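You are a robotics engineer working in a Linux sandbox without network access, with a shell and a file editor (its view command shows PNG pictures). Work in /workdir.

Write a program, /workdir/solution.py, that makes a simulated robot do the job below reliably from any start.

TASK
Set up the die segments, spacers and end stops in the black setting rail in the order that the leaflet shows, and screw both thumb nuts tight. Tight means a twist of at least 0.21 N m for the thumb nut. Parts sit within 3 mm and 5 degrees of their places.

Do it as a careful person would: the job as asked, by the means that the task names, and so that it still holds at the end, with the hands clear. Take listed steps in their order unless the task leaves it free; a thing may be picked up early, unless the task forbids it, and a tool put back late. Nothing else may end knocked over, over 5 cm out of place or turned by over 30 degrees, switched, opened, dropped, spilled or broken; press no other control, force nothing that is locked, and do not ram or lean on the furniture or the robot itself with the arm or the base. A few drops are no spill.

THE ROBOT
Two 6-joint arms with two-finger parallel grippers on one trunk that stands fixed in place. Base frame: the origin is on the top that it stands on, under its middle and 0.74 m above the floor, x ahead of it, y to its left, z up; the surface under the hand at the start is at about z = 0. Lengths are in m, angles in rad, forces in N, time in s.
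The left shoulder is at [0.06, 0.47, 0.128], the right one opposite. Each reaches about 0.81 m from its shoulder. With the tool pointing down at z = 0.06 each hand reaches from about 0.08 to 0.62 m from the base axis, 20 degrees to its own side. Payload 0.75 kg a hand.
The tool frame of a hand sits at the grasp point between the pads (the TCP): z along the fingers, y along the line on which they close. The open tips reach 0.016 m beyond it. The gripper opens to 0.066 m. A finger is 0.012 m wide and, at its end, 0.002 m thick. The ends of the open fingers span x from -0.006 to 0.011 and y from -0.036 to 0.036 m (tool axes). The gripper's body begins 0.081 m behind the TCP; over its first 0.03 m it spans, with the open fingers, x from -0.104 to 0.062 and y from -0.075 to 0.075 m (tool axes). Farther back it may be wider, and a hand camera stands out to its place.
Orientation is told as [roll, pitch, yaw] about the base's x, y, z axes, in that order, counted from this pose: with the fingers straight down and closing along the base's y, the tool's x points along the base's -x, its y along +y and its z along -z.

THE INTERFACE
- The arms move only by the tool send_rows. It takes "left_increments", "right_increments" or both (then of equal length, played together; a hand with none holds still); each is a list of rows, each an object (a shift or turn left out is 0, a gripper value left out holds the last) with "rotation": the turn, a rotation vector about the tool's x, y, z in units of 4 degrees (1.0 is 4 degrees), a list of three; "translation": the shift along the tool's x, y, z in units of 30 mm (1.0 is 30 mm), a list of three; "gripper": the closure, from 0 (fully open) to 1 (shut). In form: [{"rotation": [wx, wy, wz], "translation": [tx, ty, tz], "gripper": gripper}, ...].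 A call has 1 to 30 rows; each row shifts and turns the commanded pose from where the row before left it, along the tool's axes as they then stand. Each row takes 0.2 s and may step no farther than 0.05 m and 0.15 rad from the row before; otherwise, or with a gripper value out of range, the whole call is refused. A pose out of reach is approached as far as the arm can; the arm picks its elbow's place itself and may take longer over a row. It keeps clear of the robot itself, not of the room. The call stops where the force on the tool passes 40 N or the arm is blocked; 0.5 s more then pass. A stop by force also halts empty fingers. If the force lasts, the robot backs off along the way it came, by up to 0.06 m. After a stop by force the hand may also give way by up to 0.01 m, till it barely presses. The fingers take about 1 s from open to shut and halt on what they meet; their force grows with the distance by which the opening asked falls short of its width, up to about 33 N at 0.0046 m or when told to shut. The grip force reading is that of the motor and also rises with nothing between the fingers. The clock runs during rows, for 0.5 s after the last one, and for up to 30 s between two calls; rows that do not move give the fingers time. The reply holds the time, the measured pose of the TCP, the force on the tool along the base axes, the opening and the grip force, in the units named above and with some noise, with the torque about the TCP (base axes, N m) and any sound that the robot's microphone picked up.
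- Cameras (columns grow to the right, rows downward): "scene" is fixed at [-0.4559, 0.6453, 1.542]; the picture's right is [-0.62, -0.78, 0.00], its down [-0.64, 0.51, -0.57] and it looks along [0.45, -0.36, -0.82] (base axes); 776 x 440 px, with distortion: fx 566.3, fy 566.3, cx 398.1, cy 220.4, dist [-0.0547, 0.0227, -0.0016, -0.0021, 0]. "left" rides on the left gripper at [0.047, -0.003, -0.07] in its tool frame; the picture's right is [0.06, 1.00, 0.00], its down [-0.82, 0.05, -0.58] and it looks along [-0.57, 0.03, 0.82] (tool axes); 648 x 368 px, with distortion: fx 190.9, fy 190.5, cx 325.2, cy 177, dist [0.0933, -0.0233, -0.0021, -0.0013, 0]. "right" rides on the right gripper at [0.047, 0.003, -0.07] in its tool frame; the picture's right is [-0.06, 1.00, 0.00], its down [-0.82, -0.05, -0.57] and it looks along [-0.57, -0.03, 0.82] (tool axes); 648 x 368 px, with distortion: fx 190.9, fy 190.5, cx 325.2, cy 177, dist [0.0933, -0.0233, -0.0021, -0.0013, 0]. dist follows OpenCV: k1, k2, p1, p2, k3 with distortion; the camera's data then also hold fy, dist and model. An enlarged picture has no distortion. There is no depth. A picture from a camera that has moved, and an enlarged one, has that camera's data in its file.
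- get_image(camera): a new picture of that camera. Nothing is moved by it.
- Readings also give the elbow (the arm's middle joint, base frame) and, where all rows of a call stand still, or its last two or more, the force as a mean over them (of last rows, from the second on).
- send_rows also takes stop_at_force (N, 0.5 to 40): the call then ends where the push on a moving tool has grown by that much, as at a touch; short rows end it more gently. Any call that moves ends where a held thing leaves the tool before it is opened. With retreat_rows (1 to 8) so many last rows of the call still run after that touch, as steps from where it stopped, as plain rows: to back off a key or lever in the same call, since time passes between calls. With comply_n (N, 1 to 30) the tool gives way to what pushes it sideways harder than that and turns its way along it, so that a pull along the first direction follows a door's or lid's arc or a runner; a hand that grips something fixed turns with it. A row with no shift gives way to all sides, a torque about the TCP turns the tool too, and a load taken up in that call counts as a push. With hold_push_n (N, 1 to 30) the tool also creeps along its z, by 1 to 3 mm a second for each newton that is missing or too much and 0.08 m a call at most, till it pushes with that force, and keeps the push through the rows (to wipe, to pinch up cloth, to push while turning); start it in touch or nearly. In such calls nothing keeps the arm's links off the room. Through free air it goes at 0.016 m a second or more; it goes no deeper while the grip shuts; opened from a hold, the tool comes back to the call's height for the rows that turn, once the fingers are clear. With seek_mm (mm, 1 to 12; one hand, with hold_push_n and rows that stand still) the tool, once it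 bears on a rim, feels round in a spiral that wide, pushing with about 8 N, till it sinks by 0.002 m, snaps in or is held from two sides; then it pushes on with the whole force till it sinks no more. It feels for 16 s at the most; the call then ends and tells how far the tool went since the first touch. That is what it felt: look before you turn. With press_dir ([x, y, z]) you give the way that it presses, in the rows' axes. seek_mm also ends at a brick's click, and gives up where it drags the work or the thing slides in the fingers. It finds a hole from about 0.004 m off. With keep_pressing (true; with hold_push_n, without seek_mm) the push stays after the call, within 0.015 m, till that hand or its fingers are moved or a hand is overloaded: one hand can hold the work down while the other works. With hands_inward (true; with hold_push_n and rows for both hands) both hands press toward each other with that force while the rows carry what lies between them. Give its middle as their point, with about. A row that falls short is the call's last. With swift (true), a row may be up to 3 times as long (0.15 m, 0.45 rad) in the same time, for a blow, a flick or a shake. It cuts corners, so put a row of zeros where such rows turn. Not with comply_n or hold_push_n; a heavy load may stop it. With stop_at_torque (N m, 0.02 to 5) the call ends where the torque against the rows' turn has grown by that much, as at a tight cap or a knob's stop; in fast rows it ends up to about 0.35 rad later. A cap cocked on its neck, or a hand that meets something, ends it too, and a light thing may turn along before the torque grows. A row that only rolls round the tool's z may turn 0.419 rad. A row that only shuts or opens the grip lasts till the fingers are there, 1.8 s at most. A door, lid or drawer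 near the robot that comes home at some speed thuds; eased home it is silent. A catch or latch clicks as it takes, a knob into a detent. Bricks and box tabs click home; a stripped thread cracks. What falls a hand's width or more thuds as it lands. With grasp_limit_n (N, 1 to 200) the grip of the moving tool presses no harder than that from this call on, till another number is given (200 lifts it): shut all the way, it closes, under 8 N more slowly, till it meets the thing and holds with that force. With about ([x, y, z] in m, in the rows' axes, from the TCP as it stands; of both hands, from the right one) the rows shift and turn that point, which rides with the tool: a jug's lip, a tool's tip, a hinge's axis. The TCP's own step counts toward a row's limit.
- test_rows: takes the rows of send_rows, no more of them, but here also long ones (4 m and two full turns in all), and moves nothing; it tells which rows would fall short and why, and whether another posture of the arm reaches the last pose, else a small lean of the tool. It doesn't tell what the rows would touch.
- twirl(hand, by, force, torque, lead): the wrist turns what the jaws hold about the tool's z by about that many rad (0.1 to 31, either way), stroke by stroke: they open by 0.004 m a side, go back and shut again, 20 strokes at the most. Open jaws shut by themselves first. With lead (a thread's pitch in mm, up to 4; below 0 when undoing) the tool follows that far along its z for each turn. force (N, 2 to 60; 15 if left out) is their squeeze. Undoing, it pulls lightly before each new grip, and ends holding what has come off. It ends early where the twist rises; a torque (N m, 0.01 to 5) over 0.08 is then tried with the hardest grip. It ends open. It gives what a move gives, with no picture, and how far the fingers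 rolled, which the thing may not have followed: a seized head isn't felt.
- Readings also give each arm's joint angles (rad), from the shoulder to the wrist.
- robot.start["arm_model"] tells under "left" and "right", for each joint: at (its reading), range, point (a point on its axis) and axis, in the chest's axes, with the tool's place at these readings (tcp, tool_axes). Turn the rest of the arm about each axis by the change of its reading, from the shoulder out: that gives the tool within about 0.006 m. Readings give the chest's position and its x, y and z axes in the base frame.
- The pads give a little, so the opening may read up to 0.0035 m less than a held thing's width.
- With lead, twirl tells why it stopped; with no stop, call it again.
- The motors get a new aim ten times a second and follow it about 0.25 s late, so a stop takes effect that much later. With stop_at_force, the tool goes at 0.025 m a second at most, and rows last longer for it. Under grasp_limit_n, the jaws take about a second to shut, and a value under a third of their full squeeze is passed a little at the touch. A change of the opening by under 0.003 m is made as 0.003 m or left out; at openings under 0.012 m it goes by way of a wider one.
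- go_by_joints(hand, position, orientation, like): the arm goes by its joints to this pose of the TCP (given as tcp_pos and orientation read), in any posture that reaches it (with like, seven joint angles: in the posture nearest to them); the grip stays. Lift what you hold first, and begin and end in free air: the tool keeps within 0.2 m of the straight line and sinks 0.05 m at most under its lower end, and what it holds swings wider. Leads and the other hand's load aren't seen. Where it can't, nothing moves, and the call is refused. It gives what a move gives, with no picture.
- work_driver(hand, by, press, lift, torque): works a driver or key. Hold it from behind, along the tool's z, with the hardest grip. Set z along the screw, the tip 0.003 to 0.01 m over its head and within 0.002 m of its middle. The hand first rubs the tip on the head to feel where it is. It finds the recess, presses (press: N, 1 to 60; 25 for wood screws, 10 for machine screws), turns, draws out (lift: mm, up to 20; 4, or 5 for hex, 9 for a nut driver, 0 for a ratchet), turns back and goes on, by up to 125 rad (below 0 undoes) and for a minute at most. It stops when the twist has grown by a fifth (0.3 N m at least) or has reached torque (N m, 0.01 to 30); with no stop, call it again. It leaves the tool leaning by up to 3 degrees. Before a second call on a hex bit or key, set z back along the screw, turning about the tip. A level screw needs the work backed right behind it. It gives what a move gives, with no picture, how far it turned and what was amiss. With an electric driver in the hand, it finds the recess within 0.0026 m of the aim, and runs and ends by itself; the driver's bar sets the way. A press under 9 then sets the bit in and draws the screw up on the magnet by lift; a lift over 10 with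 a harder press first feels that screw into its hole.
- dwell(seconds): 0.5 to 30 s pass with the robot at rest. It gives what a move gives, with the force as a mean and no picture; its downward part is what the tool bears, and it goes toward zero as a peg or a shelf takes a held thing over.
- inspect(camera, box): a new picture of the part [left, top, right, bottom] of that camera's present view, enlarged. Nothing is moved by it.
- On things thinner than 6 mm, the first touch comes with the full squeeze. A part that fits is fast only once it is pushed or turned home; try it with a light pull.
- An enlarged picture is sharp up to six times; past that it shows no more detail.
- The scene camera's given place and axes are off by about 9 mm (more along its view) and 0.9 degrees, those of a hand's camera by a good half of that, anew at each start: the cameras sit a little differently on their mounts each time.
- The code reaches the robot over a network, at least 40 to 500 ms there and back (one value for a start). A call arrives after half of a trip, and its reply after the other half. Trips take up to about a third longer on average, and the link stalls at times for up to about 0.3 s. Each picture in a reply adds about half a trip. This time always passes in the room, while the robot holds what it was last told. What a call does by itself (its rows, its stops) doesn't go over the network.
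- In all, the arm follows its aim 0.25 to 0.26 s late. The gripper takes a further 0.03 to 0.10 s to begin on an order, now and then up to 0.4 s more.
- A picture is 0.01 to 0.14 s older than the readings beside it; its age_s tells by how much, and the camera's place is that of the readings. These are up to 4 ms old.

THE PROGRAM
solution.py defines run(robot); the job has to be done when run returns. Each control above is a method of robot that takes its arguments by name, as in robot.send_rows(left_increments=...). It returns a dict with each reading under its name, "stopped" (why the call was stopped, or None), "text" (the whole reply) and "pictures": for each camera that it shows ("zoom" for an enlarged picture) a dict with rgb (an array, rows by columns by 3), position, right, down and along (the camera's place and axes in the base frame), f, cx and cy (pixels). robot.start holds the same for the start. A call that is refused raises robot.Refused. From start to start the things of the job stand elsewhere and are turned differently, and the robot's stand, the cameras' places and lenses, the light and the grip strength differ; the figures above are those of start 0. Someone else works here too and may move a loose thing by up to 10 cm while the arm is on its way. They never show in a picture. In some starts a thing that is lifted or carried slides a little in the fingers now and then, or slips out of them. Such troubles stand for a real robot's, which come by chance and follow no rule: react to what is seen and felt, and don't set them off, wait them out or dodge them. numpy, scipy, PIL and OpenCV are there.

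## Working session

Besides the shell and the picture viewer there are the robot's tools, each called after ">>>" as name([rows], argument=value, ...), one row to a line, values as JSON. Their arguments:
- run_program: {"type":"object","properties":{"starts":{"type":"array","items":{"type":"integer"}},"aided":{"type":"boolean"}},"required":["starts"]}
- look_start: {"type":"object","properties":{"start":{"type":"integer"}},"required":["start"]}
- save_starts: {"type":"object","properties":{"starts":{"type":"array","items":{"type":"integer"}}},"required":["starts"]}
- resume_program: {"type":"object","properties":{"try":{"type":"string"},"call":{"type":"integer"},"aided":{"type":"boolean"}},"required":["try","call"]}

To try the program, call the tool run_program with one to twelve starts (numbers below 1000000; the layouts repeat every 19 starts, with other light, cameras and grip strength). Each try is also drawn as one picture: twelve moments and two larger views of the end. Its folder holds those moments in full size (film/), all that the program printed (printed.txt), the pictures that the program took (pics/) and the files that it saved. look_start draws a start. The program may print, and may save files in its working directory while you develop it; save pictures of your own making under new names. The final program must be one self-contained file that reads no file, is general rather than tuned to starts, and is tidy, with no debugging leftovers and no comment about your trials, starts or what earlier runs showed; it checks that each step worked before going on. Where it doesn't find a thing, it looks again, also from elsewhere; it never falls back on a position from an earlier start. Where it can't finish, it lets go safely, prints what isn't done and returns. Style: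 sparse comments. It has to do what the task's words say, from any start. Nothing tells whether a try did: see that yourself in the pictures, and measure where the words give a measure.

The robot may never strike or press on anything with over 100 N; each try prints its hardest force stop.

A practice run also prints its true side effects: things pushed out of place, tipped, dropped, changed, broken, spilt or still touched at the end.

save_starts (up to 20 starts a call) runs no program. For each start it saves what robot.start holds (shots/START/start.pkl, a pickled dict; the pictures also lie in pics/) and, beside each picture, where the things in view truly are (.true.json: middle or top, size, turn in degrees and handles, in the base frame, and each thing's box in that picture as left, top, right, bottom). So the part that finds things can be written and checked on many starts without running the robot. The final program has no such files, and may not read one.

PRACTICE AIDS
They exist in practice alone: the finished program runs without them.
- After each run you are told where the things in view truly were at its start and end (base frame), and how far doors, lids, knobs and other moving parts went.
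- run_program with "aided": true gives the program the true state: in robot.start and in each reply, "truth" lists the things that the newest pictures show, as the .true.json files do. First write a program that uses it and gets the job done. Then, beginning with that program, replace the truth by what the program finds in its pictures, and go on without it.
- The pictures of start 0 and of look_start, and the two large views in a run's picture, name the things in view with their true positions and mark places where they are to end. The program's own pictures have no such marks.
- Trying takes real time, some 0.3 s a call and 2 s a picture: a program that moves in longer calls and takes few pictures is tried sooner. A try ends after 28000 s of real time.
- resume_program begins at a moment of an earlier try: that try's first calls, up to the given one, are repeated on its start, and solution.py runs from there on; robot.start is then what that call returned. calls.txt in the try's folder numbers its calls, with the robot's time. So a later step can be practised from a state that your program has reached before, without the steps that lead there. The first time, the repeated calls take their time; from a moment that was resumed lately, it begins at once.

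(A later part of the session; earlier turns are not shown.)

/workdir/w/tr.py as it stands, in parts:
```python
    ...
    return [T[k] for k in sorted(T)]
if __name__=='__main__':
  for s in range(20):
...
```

```bash
cd /workdir; cat > w/base.py <<'E'
import numpy as np, cv2, pickle, time
from scipy.spatial.transform import Rotation as Rot
R0=np.diag([-1.,1,-1])
def ori2R(o): return Rot.from_euler('xyz',o).as_matrix()@R0
def R2ori(R): return Rot.from_matrix(R@R0.T).as_euler('xyz')
class Arm:
    def __init__(s,robot,side):
        s.r=robot; s.side=side; s.upd(robot.start); s.cp=s.p.copy(); s.cR=s.R.copy()
    def upd(s,d):
        s.d=d; s.p=np.array(d[s.side+'_tcp_pos']); s.R=ori2R(d[s.side+'_orientation']); s.F=np.array(d[s.side+'_wrist_force']); s.q=np.array(d[s.side+'_joint angles']); s.w=d[s.side+'_gripper_width']
    def rows(s,p,R,step=0.03,rstep=0.12,grip=None,hold=0):
        p=np.array(p,float); rv=Rot.from_matrix(s.cR.T@R).as_rotvec()
        n=int(max(1,np.ceil(np.linalg.norm(p-s.cp)/step),np.ceil(np.linalg.norm(rv)/rstep)))
        out=[]; dR=Rot.from_rotvec(rv/n).as_matrix(); dp=(p-s.cp)/n; C=s.cR.copy()
        for i in range(n):
            row={'translation':list(map(float,C.T@dp/0.03)),'rotation':list(map(float,np.degrees(rv/n)/4))}
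            if grip is not None: row['gripper']=grip
            out.append(row); C=C@dR
        out+=[{'translation':[0,0,0]} for _ in range(hold)]
        s.cp=p; s.cR=R.copy()
        return out
    def move(s,p,R=None,step=0.03,rstep=0.12,grip=None,hold=0,**kw):
        rows=s.rows(p,s.cR if R is None else R,step,rstep,grip,hold)
        for i in range(0,len(rows),30):
            d=s.r.send_rows(**{s.side+'_increments':rows[i:i+30]},**kw); s.upd(d)
            if d['stopped']: print('STOP',d['stopped']); break
        return d
E
cat w/base.py > solution.py; cat >> solution.py <<'E'
def run(robot):
    print(robot.start.get('truth'))
    L=Arm(robot,'left'); Rr=Arm(robot,'right')
    t=time.time()
    d=Rr.move([0.3,-0.35,0.22],ori2R([0,0,0]))
    print(time.time()-t, d['text'], d.keys(), d['pictures'].keys())
    d=L.move([0.42,-0.08,0.23],ori2R([0,-0.9,0]))
    print(time.time()-t, d['text'])
    d=robot.get_image(camera='left'); print(time.time()-t,d['text'],d.get('truth'))
    for b in ([200,0,450,140],[200,60,450,200],[220,20,330,100],[320,20,430,100],[220,90,330,170],[320,90,430,170]):
        d=robot.inspect(camera='left',box=b); print(time.time()-t,d['text'],{k:(v if k!='rgb' else v.shape) for k,v in d['pictures']['zoom'].items()})
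    d=L.move([0.3,0.3,0.22],ori2R([0,0,0]))
    d=robot.get_image(camera='scene')
    d=robot.inspect(camera='scene',box=[240,60,450,260])
    d=robot.inspect(camera='scene',box=[300,170,500,320])
    d=robot.inspect(camera='scene',box=[440,130,600,240])
E
```

```text
(no output)
```

>>> run_program(starts=[1], aided=true)

```text
start 1: the program ran to its end; ended at 12 s after 14 calls; force stops 0; side effects: none; picture: runs/003_start1/film.png
truly, at the start (base frame, m): end stop middle [0.268, 0.412, 0.047], turned -90.0 degrees; long yellow die segment middle [0.211, 0.398, 0.031], turned 29.0 degrees; short yellow die segment middle [0.267, 0.349, 0.044], turned -90.0 degrees; middle yellow die segment middle [0.265, 0.496, 0.031], turned 149.0 degrees; spacer block middle [0.222, 0.236, 0.022], turned 170.0 degrees; middle blue die segment middle [0.186, 0.003, 0.031], turned -140.0 degrees; long blue die segment middle [0.166, 0.294, 0.031], turned 131.0 degrees; short blue die segment middle [0.352, 0.371, 0.044], turned -90.0 degrees; spacer block middle [0.197, -0.24, 0.022], turned 53.0 degrees; short green die segment middle [0.267, -0.408, 0.044], turned -90.0 degrees; middle green die segment middle [0.191, -0.422, 0.031], turned -86.0 degrees; long green die segment middle [0.391, -0.194, 0.031], turned -168.0 degrees; end stop middle [0.268, -0.472, 0.047], turned -90.0 degrees; thumb nut middle [0.169, -0.129, 0.009], turned -138.0 degrees; thumb nut middle [0.253, -0.029, 0.009], turned 178.0 degrees; longest yellow die segment middle [0.352, 0.302, 0.044], turned -90.0 degrees
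truly, at the end (base frame, m): long yellow die segment middle [0.211, 0.398, 0.031], turned 29.0 degrees; short yellow die segment middle [0.267, 0.349, 0.044], turned -90.0 degrees; middle yellow die segment middle [0.265, 0.496, 0.031], turned 149.0 degrees; spacer block middle [0.222, 0.236, 0.022], turned 170.0 degrees; middle blue die segment middle [0.186, 0.003, 0.031], turned -140.0 degrees; long blue die segment middle [0.166, 0.294, 0.031], turned 131.0 degrees; short blue die segment middle [0.352, 0.371, 0.044], turned -90.0 degrees; spacer block middle [0.197, -0.24, 0.022], turned 53.0 degrees; short green die segment middle [0.267, -0.408, 0.044], turned -90.0 degrees; middle green die segment middle [0.191, -0.422, 0.031], turned -86.0 degrees; long green die segment middle [0.391, -0.194, 0.031], turned -168.0 degrees; end stop middle [0.268, -0.472, 0.047], turned -90.0 degrees; thumb nut middle [0.169, -0.129, 0.009], turned -138.0 degrees; thumb nut middle [0.253, -0.029, 0.009], turned 178.0 degrees; longest blue die segment middle [0.353, -0.337, 0.044], turned -90.0 degrees; longest yellow die segment middle [0.352, 0.302, 0.044], turned -90.0 degrees
74]}, {'name': 'thumb nut', 'centre': [0.169, -0.129, 0.009], 'size': [0.03, 0.03, 0.018], 'yaw': -138.0, 'tilt': 0, 'foot_top_z': [0.0, 0.018]}, {'name': 'thumb nut', 'centre': [0.253, -0.029, 0.009], 'size': [0.03, 0.03, 0.018], 'yaw': 178.0, 'tilt': 0, 'foot_top_z': [0.0, 0.018]}, {'name': 'longest blue die segment', 'centre': [0.353, -0.337, 0.044], 'size': [0.06, 0.026, 0.061], 'yaw': -90.0, 'tilt': 0, 'foot_top_z': [0.013, 0.074]}, {'name': 'leaflet', 'centre': [0.533, -0.034, 0.133], 'size': [0.42, 0.193, 0.265], 'yaw': -92.0, 'tilt': 0, 'foot_top_z': [0.0, 0.265]}]
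3.3201117515563965 2.69 times; it has an f, cx and cy of its own {'position': array([ 0.322 , -0.0437,  0.2569]), 'right': array([-0.0468,  0.9974, -0.0556]), 'down': array([0.1842, 0.0633, 0.9808]), 'along': array([ 0.9817,  0.0357, -0.1868]), 'f': 512.9, 'cx': 323.7, 'cy': 457.9, 'age_s': 0.052, 'rgb': (372, 648, 3)}
3.7946794033050537 2.68 times; it has an f, cx and cy of its own {'position': array([ 0.322 , -0.0437,  0.2568]), 'right': array([-0.0469,  0.9974, -0.0554]), 'down': array([0.1843, 0.0631, 0.9808]), 'along': array([ 0.9817,  0.0357, -0.1868]), 'f': 511.5, 'cx': 323.7, 'cy': 307.1, 'age_s': 0.021, 'rgb': (372, 648, 3)}
4.270767450332642 4.94 times; it has an f, cx and cy of its own {'position': array([ 0.322 , -0.0437,  0.2567]), 'right': array([-0.0469,  0.9974, -0.0552]), 'down': array([0.1844, 0.0629, 0.9808]), 'along': array([ 0.9817,  0.0358, -0.1869]), 'f': 943.4, 'cx': 562.0, 'cy': 738.2, 'age_s': 0.034, 'rgb': (372, 648, 3)}
4.780008554458618 4.95 times; it has an f, cx and cy of its own {'position': array([ 0.322 , -0.0437,  0.2566]), 'right': array([-0.0469,  0.9974, -0.055 ]), 'down': array([0.1845, 0.0627, 0.9808]), 'along': array([ 0.9817,  0.0358, -0.187 ]), 'f': 945.5, 'cx': 85.9, 'cy': 739.9, 'age_s': 0.046, 'rgb': (372, 648, 3)}
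5.242988348007202 4.73 times; it has an f, cx and cy of its own {'position': array([ 0.3219, -0.0437,  0.2565]), 'right': array([-0.0469,  0.9974, -0.0548]), 'down': array([0.1845, 0.0625, 0.9808]), 'along': array([ 0.9817,  0.0359, -0.187 ]), 'f': 902.5, 'cx': 554.7, 'cy': 403.9, 'age_s': 0.048, 'rgb': (372, 648, 3)}
5.710923671722412 4.73 times; it has an f, cx and cy of its own {'position': array([ 0.3219, -0.0438,  0.2564]), 'right': array([-0.0469,  0.9974, -0.0546]), 'down': array([0.1846, 0.0623, 0.9808]), 'along': array([ 0.9817,  0.0359, -0.1871]), 'f': 902.5, 'cx': 94.1, 'cy': 403.9, 'age_s': 0.027, 'rgb': (372, 648, 3)}
```

```bash
cd /workdir; ls -R runs/003_start1; cut -c1-700 runs/003_start1/printed.txt | head -60; cat runs/003_start1/calls.txt | cut -c1-200
```

```text
runs/003_start1:
calls.txt
film
film.png
pics
printed.txt
solution.py

runs/003_start1/film:
00_0s.png
01_0s.png
02_5s.png
03_5s.png
04_5s.png
05_11s.png
06_11s.png
07_11s.png
08_11s.png
09_11s.png
10_12s.png
11_12s.png

runs/003_start1/pics:
000_left.json
000_left.png
000_right.json
000_right.png
000_scene.json
000_scene.png
004_left.json
004_left.png
005_zoom.json
005_zoom.png
006_zoom.json
006_zoom.png
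007_zoom.json
007_zoom.png
008_zoom.json
008_zoom.png
009_zoom.json
009_zoom.png
010_zoom.json
010_zoom.png
013_scene.json
013_scene.png
014_zoom.json
014_zoom.png
015_zoom.json
015_zoom.png
016_zoom.json
016_zoom.png
[{'name': 'end stop', 'centre': [0.268, 0.412, 0.047], 'size': [0.036, 0.026, 0.054], 'yaw': -90.0, 'tilt': 0, 'foot_top_z': [0.02, 0.074]}, {'name': 'long yellow die segment', 'centre': [0.211, 0.398, 0.031], 'size': [0.04, 0.026, 0.061], 'yaw': 29.0, 'tilt': 0, 'foot_top_z': [0.0, 0.061]}, {'name': 'short yellow die segment', 'centre': [0.267, 0.349, 0.044], 'size': [0.015, 0.026, 0.061], 'yaw': -90.0, 'tilt': 0, 'foot_top_z': [0.013, 0.074]}, {'name': 'middle yellow die segment', 'centre': [0.265, 0.496, 0.031], 'size': [0.025, 0.026, 0.061], 'yaw': 149.0, 'tilt': 0, 'foot_top_z': [0.0, 0.061]}, {'name': 'spacer block', 'centre': [0.222, 0.236, 0.022], 'size': [0.02, 0.026, 0.043], 'yaw':
0.9652502536773682 time: 2.6
left_tcp_pos: [0.3075, 0.1759, 0.2521]
left_orientation: [0.009, 0.005, -0.002]
left_wrist_force: [-2.5, 2.8, -2.6]
left_moment: [-0.15, -0.09, -0.01]
left_gripper_width: 0.066
left_gripper_force: 0.1
left_joint angles: [0.871, 0.096, 0.0, 1.372, 0.0, 1.684, 0.869]
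left_elbow: [0.117, 0.4029, 0.421]
right_tcp_pos: [0.3016, -0.3491, 0.2194]
right_orientation: [0.009, 0.011, -0.002]
right_wrist_force: [5.7, 2.1, 3.8]
right_moment: [-0.12, 0.16, 0.0]
right_gripper_width: 0.066
right_gripper_force: 0.0
right_joint angles: [0.454, -0.29, 0.0, 1.904, 0.012, 1.532, 0.454]
right_elbow: [0.0338, -0.482, 0.4332]
right joints allow a turn about the tool's z of: [2.618, -3.491]
chest position: [0.0001, -0.0001, 0.1281]
chest axes: [[1.0, 0.0, 0.0], [0.0, 1.0, 0.0], [0.0, 0.0, 1.0]] dict_keys(['stopped', 'text', 'time', 'left_tcp_pos', 'left_orientation', 'left_wrist_force', 'left_moment', 'left_gripper_width', 'left_gripper_force', 'left_joint angles', 'left_elbow', 'right_tcp_pos', 'right_orientation', 'right_wrist_force', 'right_moment', 'right_gripper_width', 'right_gripper_force', 'right_joint angles', 'right_elbow', "right joints allow a turn about the tool's z of", 'chest position', 'chest axes', 'truth', 'pictures']) dict_keys([])
1.8719518184661865 time: 5.2
left_tcp_pos: [0.4039, -0.0414, 0.24]
left_orientation: [-0.021, -0.77, 0.016]
left_wrist_force: [-1.5, 4.7, 0.3]
left_moment: [-0.15, -0.05, -0.1]
left_gripper_width: 0.066
left_gripper_force: 0.1
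left_joint angles: [1.189, 0.911, 0.0, 0.255, -0.696, 1.609, 1.033]
left_elbow: [0.162, 0.2161, 0.2649]
left hand out of reach, approached as far as the arm can: row 9 (row 9: the arm is stretched; short by 0.015 m and 0.052 rad)
right_tcp_pos: [0.3014, -0.3504, 0.219]
right_orientation: [0.009, 0.011, -0.003]
right_wrist_force: [5.3, 3.2, 3.0]
right_moment: [-0.16, 0.14, 0.01]
right_gripper_width: 0.066
right_gripper_force: 0.0
right_joint angles: [0.45, -0.291, 0.0, 1.908, 0.012, 1.532, 0.452]
right_elbow: [0.034, -0.4828, 0.432]
left joints allow a turn about the tool's z of: [4.014, -2.094]
chest position: [0.0001, -0.0001, 0.1281]
chest axes: [[1.0, 0.0, 0.0], [0.0, 1.0, 0.0], [0.0, 0.0, 1.0]]
2.775958299636841 taken [{'name': 'long yellow die segment', 'centre': [0.211, 0.398, 0.031], 'size': [0.04, 0.026, 0.061], 'yaw': 29.0, 'tilt': 0, 'foot_top_z': [0.0, 0.061]}, {'name': 'short yellow die segment', 'centre': [0.267, 0.349, 0.044], 'size': [0.015, 0.026, 0.061], 'yaw': -90.0, 'tilt': 0, 'foot_top_z': [0.013, 0.074]}, {'name': 'middle yellow die segment', 'centre': [0.265, 0.496, 0.031], 'size': [0.025, 0.026, 0.061], 'yaw': 149.0, 'tilt': 0, 'foot_top_z': [0.0, 0.061]}, {'name': 'spacer block', 'centre': [0.222, 0.236, 0.022], 'size': [0.02, 0.026, 0.043], 'yaw': 170.0, 'tilt': 0, 'foot_top_z': [0.0, 0.043]}, {'name': 'middle blue die segment', 'centre': [0.186, 0.003, 0.031],
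3.3201117515563965 2.69 times; it has an f, cx and cy of its own {'position': array([ 0.322 , -0.0437,  0.2569]), 'right': array([-0.0468,  0.9974, -0.0556]), 'down': array([0.1842, 0.0633, 0.9808]), 'along': array([ 0.9817,  0.0357, -0.1868]), 'f': 512.9, 'cx': 323.7, 'cy': 457.9, 'age_s': 0.052, 'rgb': (372, 648, 3)}
3.7946794033050537 2.68 times; it has an f, cx and cy of its own {'position': array([ 0.322 , -0.0437,  0.2568]), 'right': array([-0.0469,  0.9974, -0.0554]), 'down': array([0.1843, 0.0631, 0.9808]), 'along': array([ 0.9817,  0.0357, -0.1868]), 'f': 511.5, 'cx': 323.7, 'cy': 307.1, 'age_s': 0.021, 'rgb': (372, 648, 3)}
4.270767450332642 4.94 times; it has an f, cx and cy of its own {'position': array([ 0.322 , -0.0437,  0.2567]), 'right': array([-0.0469,  0.9974, -0.0552]), 'down': array([0.1844, 0.0629, 0.9808]), 'along': array([ 0.9817,  0.0358, -0.1869]), 'f': 943.4, 'cx': 562.0, 'cy': 738.2, 'age_s': 0.034, 'rgb': (372, 648, 3)}
4.780008554458618 4.95 times; it has an f, cx and cy of its own {'position': array([ 0.322 , -0.0437,  0.2566]), 'right': array([-0.0469,  0.9974, -0.055 ]), 'down': array([0.1845, 0.0627, 0.9808]), 'along': array([ 0.9817,  0.0358, -0.187 ]), 'f': 945.5, 'cx': 85.9, 'cy': 739.9, 'age_s': 0.046, 'rgb': (372, 648, 3)}
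5.242988348007202 4.73 times; it has an f, cx and cy of its own {'position': array([ 0.3219, -0.0437,  0.2565]), 'right': array([-0.0469,  0.9974, -0.0548]), 'down': array([0.1845, 0.0625, 0.9808]), 'along': array([ 0.9817,  0.0359, -0.187 ]), 'f': 902.5, 'cx': 554.7, 'cy': 403.9, 'age_s': 0.048, 'rgb': (372, 648, 3)}
5.710923671722412 4.73 times; it has an f, cx and cy of its own {'position': array([ 0.3219, -0.0438,  0.2564]), 'right': array([-0.0469,  0.9974, -0.0546]), 'down': array([0.1846, 0.0623, 0.9808]), 'along': array([ 0.9817,  0.0359, -0.1871]), 'f': 902.5, 'cx': 94.1, 'cy': 403.9, 'age_s': 0.027, 'rgb': (372, 648, 3)}
1 2.6 s send_rows
2 5.2 s send_rows
3 5.4 s get_image
4 5.6 s inspect
5 5.9 s inspect
6 6.2 s inspect
7 6.5 s inspect
8 6.7 s inspect
9 7.0 s inspect
10 10.7 s send_rows
11 10.9 s get_image
12 11.2 s inspect
13 11.4 s inspect
14 11.7 s inspect
```

View /workdir/runs/003_start1/film.png

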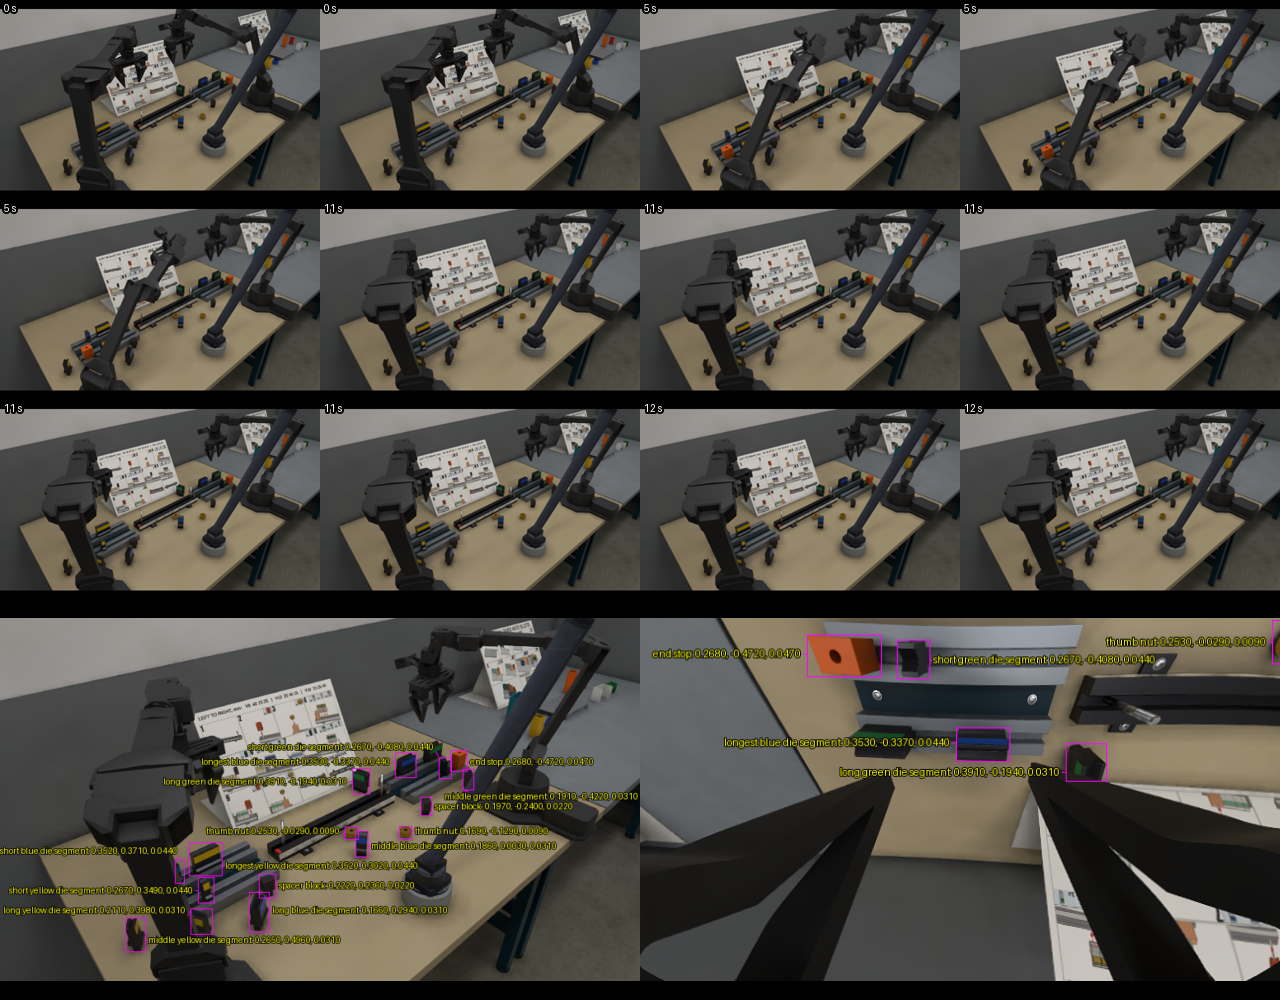

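```bash
cd /workdir; cat > w/grid.py <<'E'
import sys,cv2,numpy as np
def grid(files,out,cols=2,rot=False,size=None):
    ims=[]
    for f in files:
        im=cv2.imread(f) if isinstance(f,str) else f
        if rot: im=im[::-1,::-1].copy()
        if size: im=cv2.resize(im,size,interpolation=cv2.INTER_AREA)
        if isinstance(f,str): cv2.putText(im,f.split('/')[-1][:-4],(4,14),0,0.45,(0,0,255),1)
        ims.append(im)
    H=max(i.shape[0] for i in ims);W=max(i.shape[1] for i in ims)
    rows=(len(ims)+cols-1)//cols
    C=np.zeros((H*rows,W*cols,3),np.uint8)
    for k,i in enumerate(ims): C[k//cols*H:k//cols*H+i.shape[0],k%cols*W:k%cols*W+i.shape[1]]=i
    cv2.imwrite(out,C)
if __name__=='__main__':
    a=sys.argv[1:]; rot='-r' in a; a=[x for x in a if x!='-r']
    size=None
    if '-h' in a: size=(388,220); a.remove('-h')
    grid(a[1:],'w/g.png',int(a[0]),rot,size)
E
python3 w/grid.py -r 2 runs/003_start1/pics/00[4-9]*.png runs/003_start1/pics/010*.png
```

```text
(no output)
```

View /workdir/w/g.png

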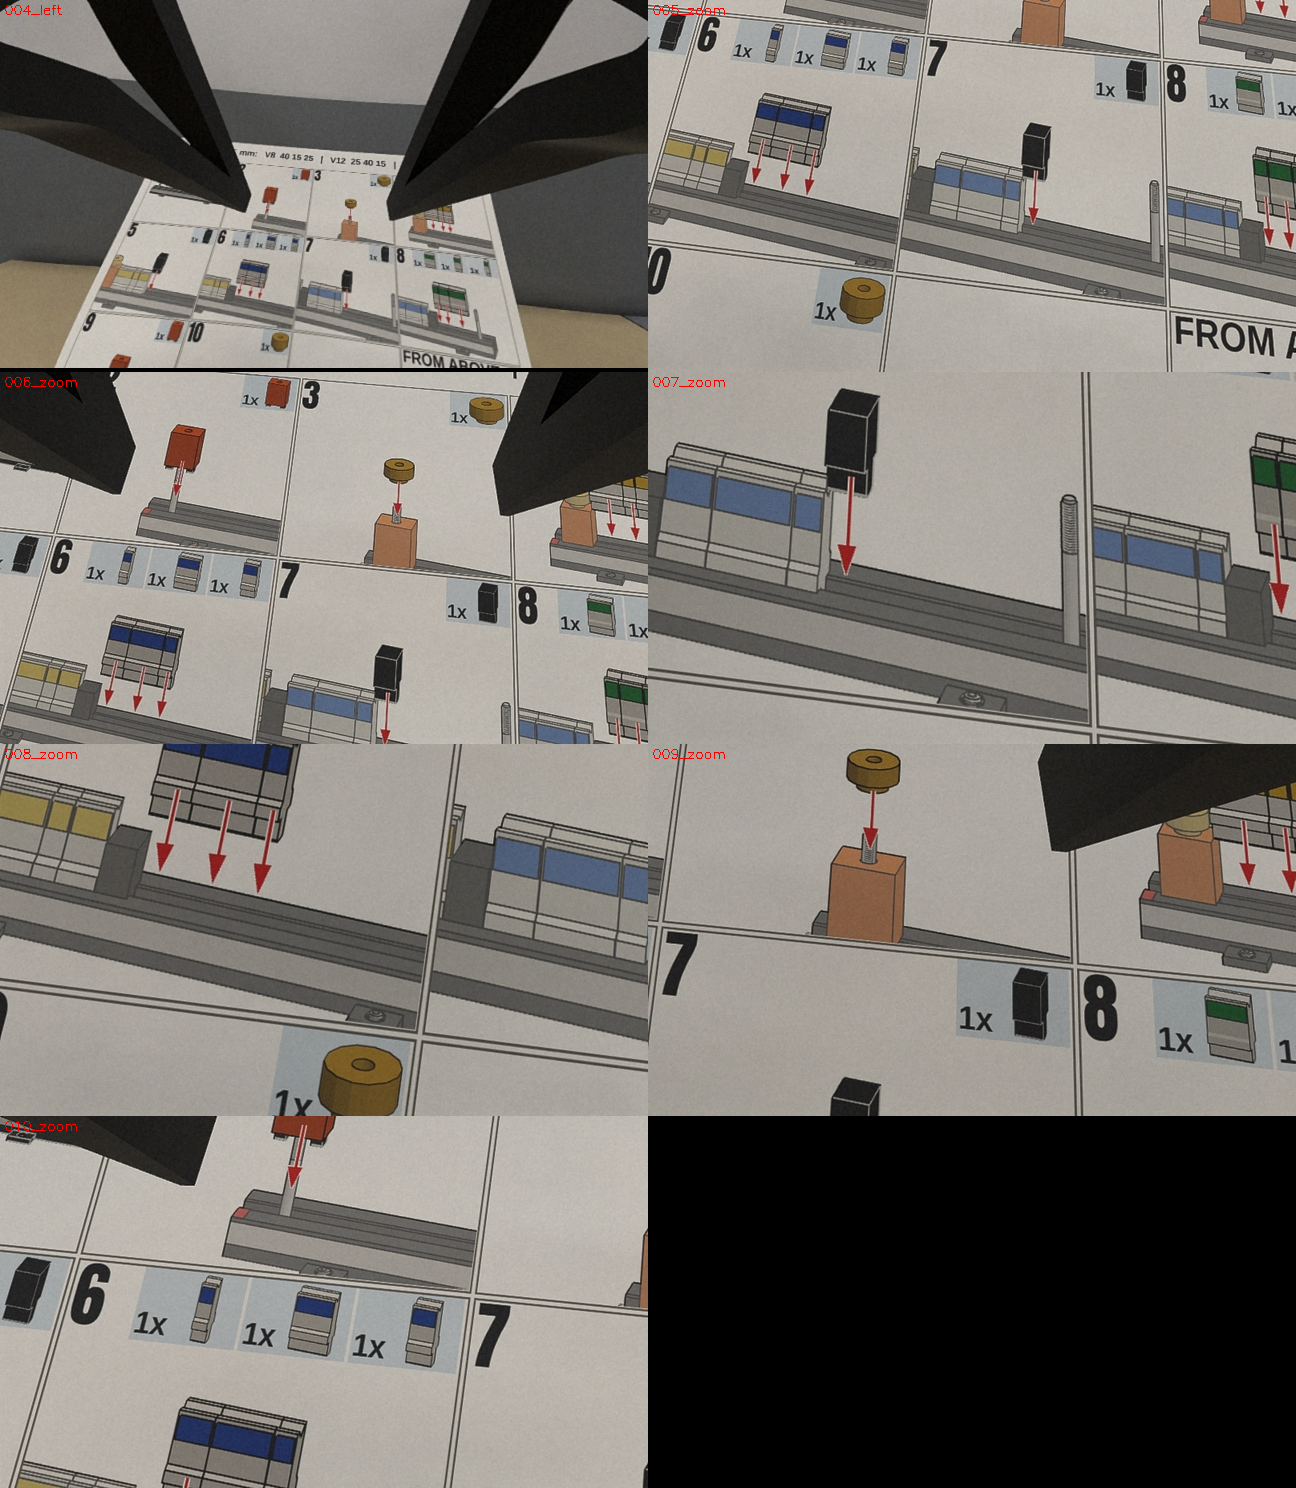

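View /workdir/runs/003_start1/pics/014_zoom.png

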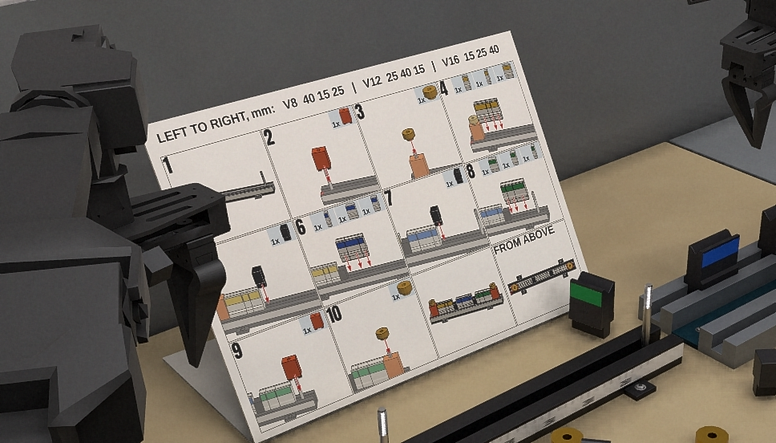

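```bash
cd /workdir; python3 w/grid.py 1 runs/003_start1/pics/01[56]*.png
```

```text
(no output)
```

View /workdir/w/g.png

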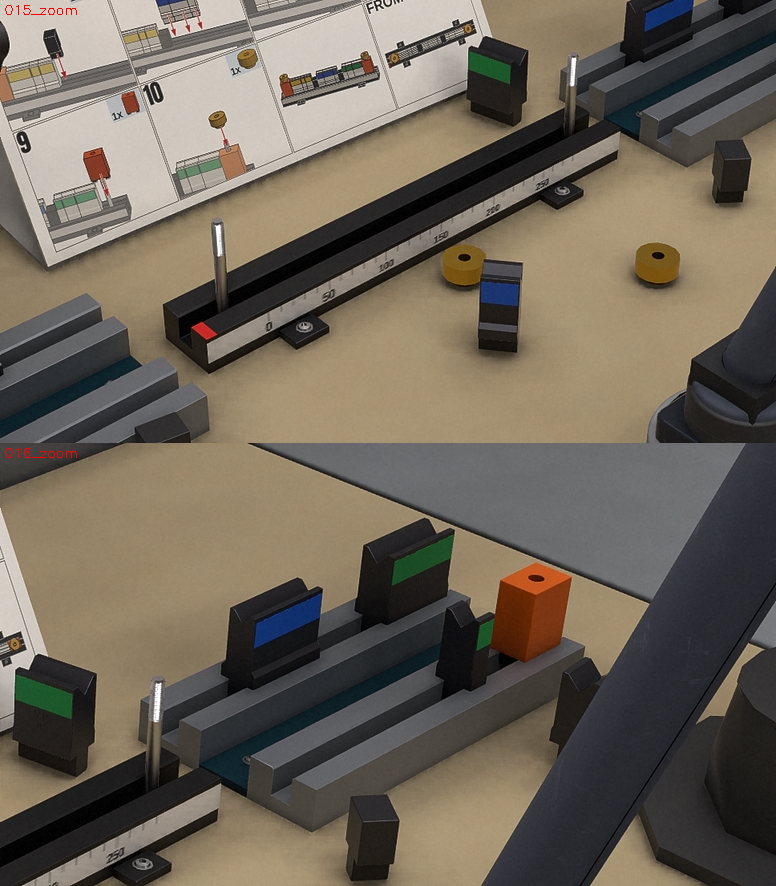

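View /workdir/w/m1.png

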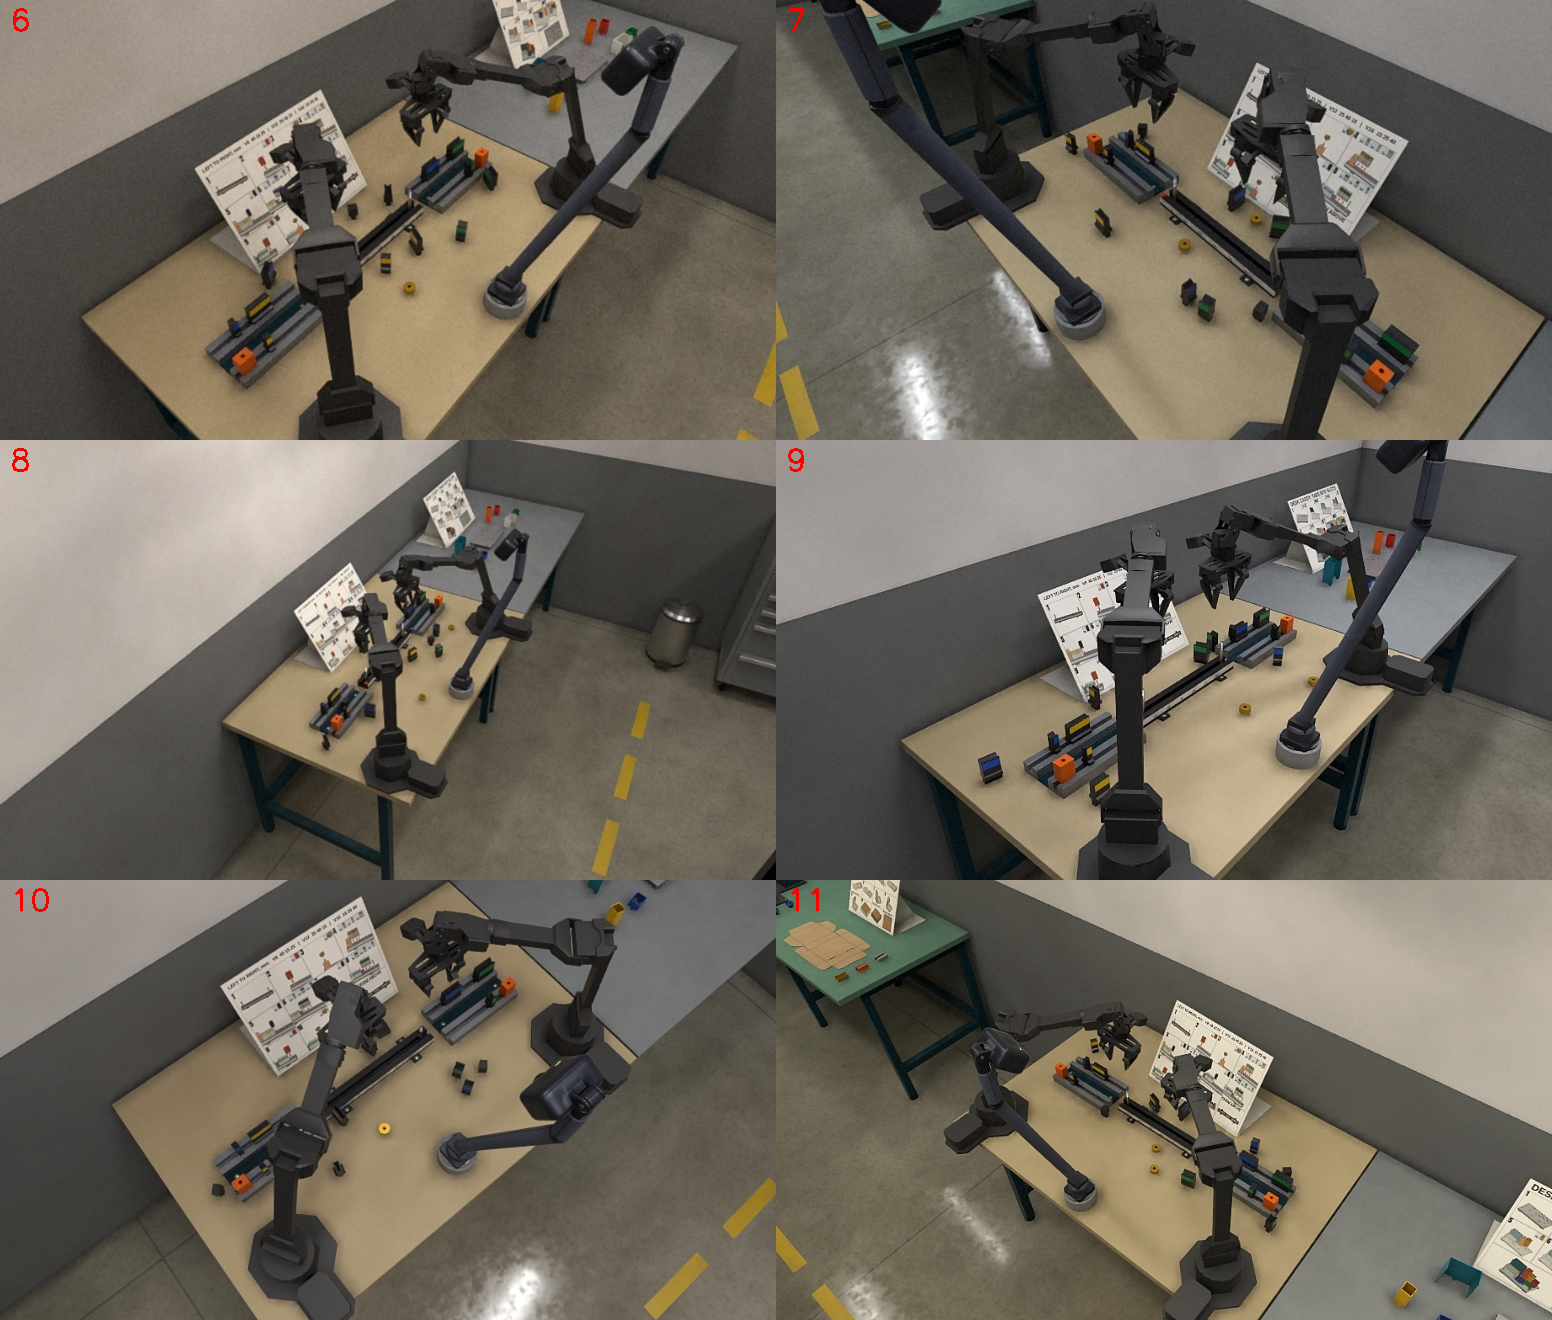

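View /workdir/w/m2.png

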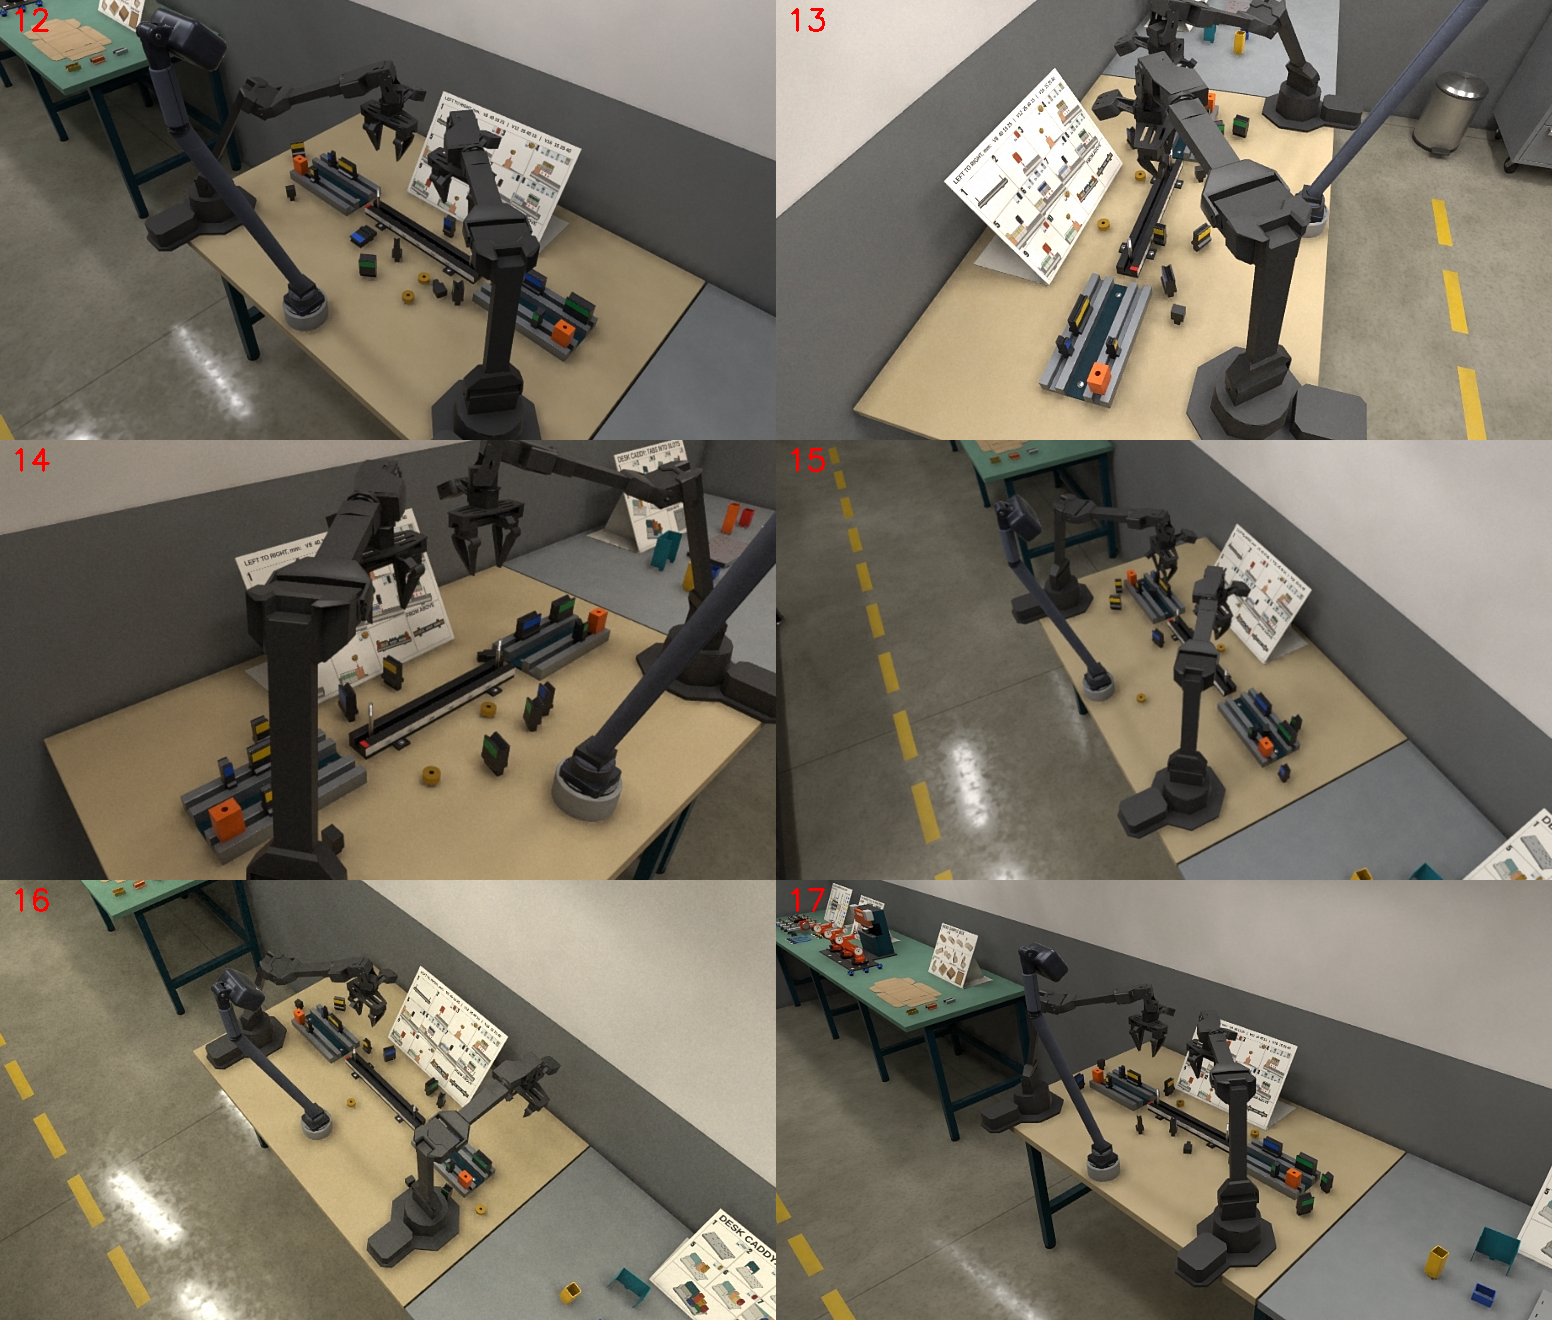

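```bash
cd /workdir; cat >> w/base.py <<'E'
def Rz(a): c,s=np.cos(a),np.sin(a); return np.array([[c,-s,0],[s,c,0],[0,0,1]])
def Ry(a): c,s=np.cos(a),np.sin(a); return np.array([[c,0,s],[0,1,0],[-s,0,c]])
def Rx(a): c,s=np.cos(a),np.sin(a); return np.array([[1,0,0],[0,c,-s],[0,s,c]])
SH={'left':np.array([0.06,0.47,0.128]),'right':np.array([0.06,-0.47,0.128])}
def q6(side,q):
    s=-1 if side=='left' else 1
    return np.array([s*q[0],q[1],q[3],s*q[4],q[5],s*q[6]])
def fk(side,q):
    A=Rz(q[0])@Ry(q[1]); e=SH[side]+A@[0.05955,0,0.3]
    B=A@Ry(q[2]); w=e+B@[0,0,0.3]
    C=B@Rz(q[3])@Ry(q[4])@Rz(q[5])
    return w+C@[0,0,0.1997],C
def ik(side,p,R):
    w=p-R[:,2]*0.1997-SH[side]; a=np.hypot(0.05955,0.3); d=np.linalg.norm(w)
    if d>0.600 or d<0.12: return None
    h=np.arctan2(w[1],w[0]); t=np.arctan2(np.hypot(w[0],w[1]),w[2])
    u=t-np.arccos((a*a+d*d-0.09)/(2*a*d)); f=t+np.arccos((0.09+d*d-a*a)/(0.6*d))
    q1=u-np.arctan2(0.05955,0.3)
    M=(Rz(h)@Ry(f)).T@R
    q=np.array([h,q1,f-q1,np.arctan2(M[1,2],M[0,2]),np.arccos(M[2,2]),np.arctan2(M[2,1],-M[2,0])])
    if q[4]>2.15 or abs(q[5])>3.0 or q[1]>1.2: return None
    return q
def proj(pic,P):
    P=np.atleast_2d(P)-pic['position']; X=P@np.array([pic['right'],pic['down'],pic['along']]).T
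    K=np.array([[pic['f'],0,pic['cx']],[0,pic.get('fy',pic['f']),pic['cy']],[0,0,1.]])
    return cv2.projectPoints(X,np.zeros(3),np.zeros(3),K,np.array(pic.get('dist',np.zeros(5)),float))[0][:,0]
E
cat w/base.py > solution.py; cat >> solution.py <<'E'
def run(robot):
    log=[]
    def snap(side,tag):
        d=robot.get_image(camera=side); d['side']=side; d['tag']=tag; log.append(d); return d['pictures'][side]
    def zoom(side,pic,P,half,tag):
        u=proj(pic,np.array(P,float))[0]; H,W=pic['rgb'].shape[:2]
        b=[max(0,u[0]-half),max(0,u[1]-half*.57),min(W,u[0]+half),min(H,u[1]+half*.57)]
        try: d=robot.inspect(camera=side,box=[int(x) for x in b])
        except robot.Refused as e: print(e); return
        d['side']=side; d['tag']=tag; log.append(d)
    L=Arm(robot,'left'); Rr=Arm(robot,'right')
    rng=np.random.default_rng(1)
    Rr.move([0.35,-0.55,0.25],ori2R([0,0,0])); L.move([0.35,0.55,0.25],ori2R([0,0,0]))
    for A,sg in ((L,1),(Rr,-1)):
        n=0
        while n<36:
            p=np.array([rng.uniform(0.2,0.42),sg*(0.5-0.5*(n%18)/17)+rng.uniform(-.03,.03),rng.uniform(0.13,0.22)])
            h=np.arctan2(p[1]-SH[A.side][1],p[0]-0.06)
            R=Rz(h+rng.uniform(-1.7,1.7))@Ry(rng.uniform(-0.2,0.6))@Rx(rng.uniform(-.2,.2))@R0
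            if ik(A.side,p,R) is None: continue
            if np.linalg.norm(Rot.from_matrix(A.cR.T@R).as_rotvec())>2: continue
            n+=1
            A.move(p,R,hold=3)
            snap(A.side,'cal'); log[-1]['cmd']=(A.cp,A.cR)
            A.upd(log[-1])
            pf,Rf=fk(A.side,q6(A.side,A.q))
            print(A.side,np.round(1000*(A.p-p),1),np.round(np.degrees(Rot.from_matrix(A.R@R.T).as_rotvec()),2),np.round(1000*(pf-A.p),1),np.round(np.degrees(Rot.from_matrix(A.R@Rf.T).as_rotvec()),2),A.F, np.round(q6(A.side,A.q)-ik(A.side,p,R),3))
        A.move([0.35,sg*0.55,0.25],ori2R([0,0,0]))
    pickle.dump(log,open('log.pkl','wb'))
E
```

```text
(no output)
```

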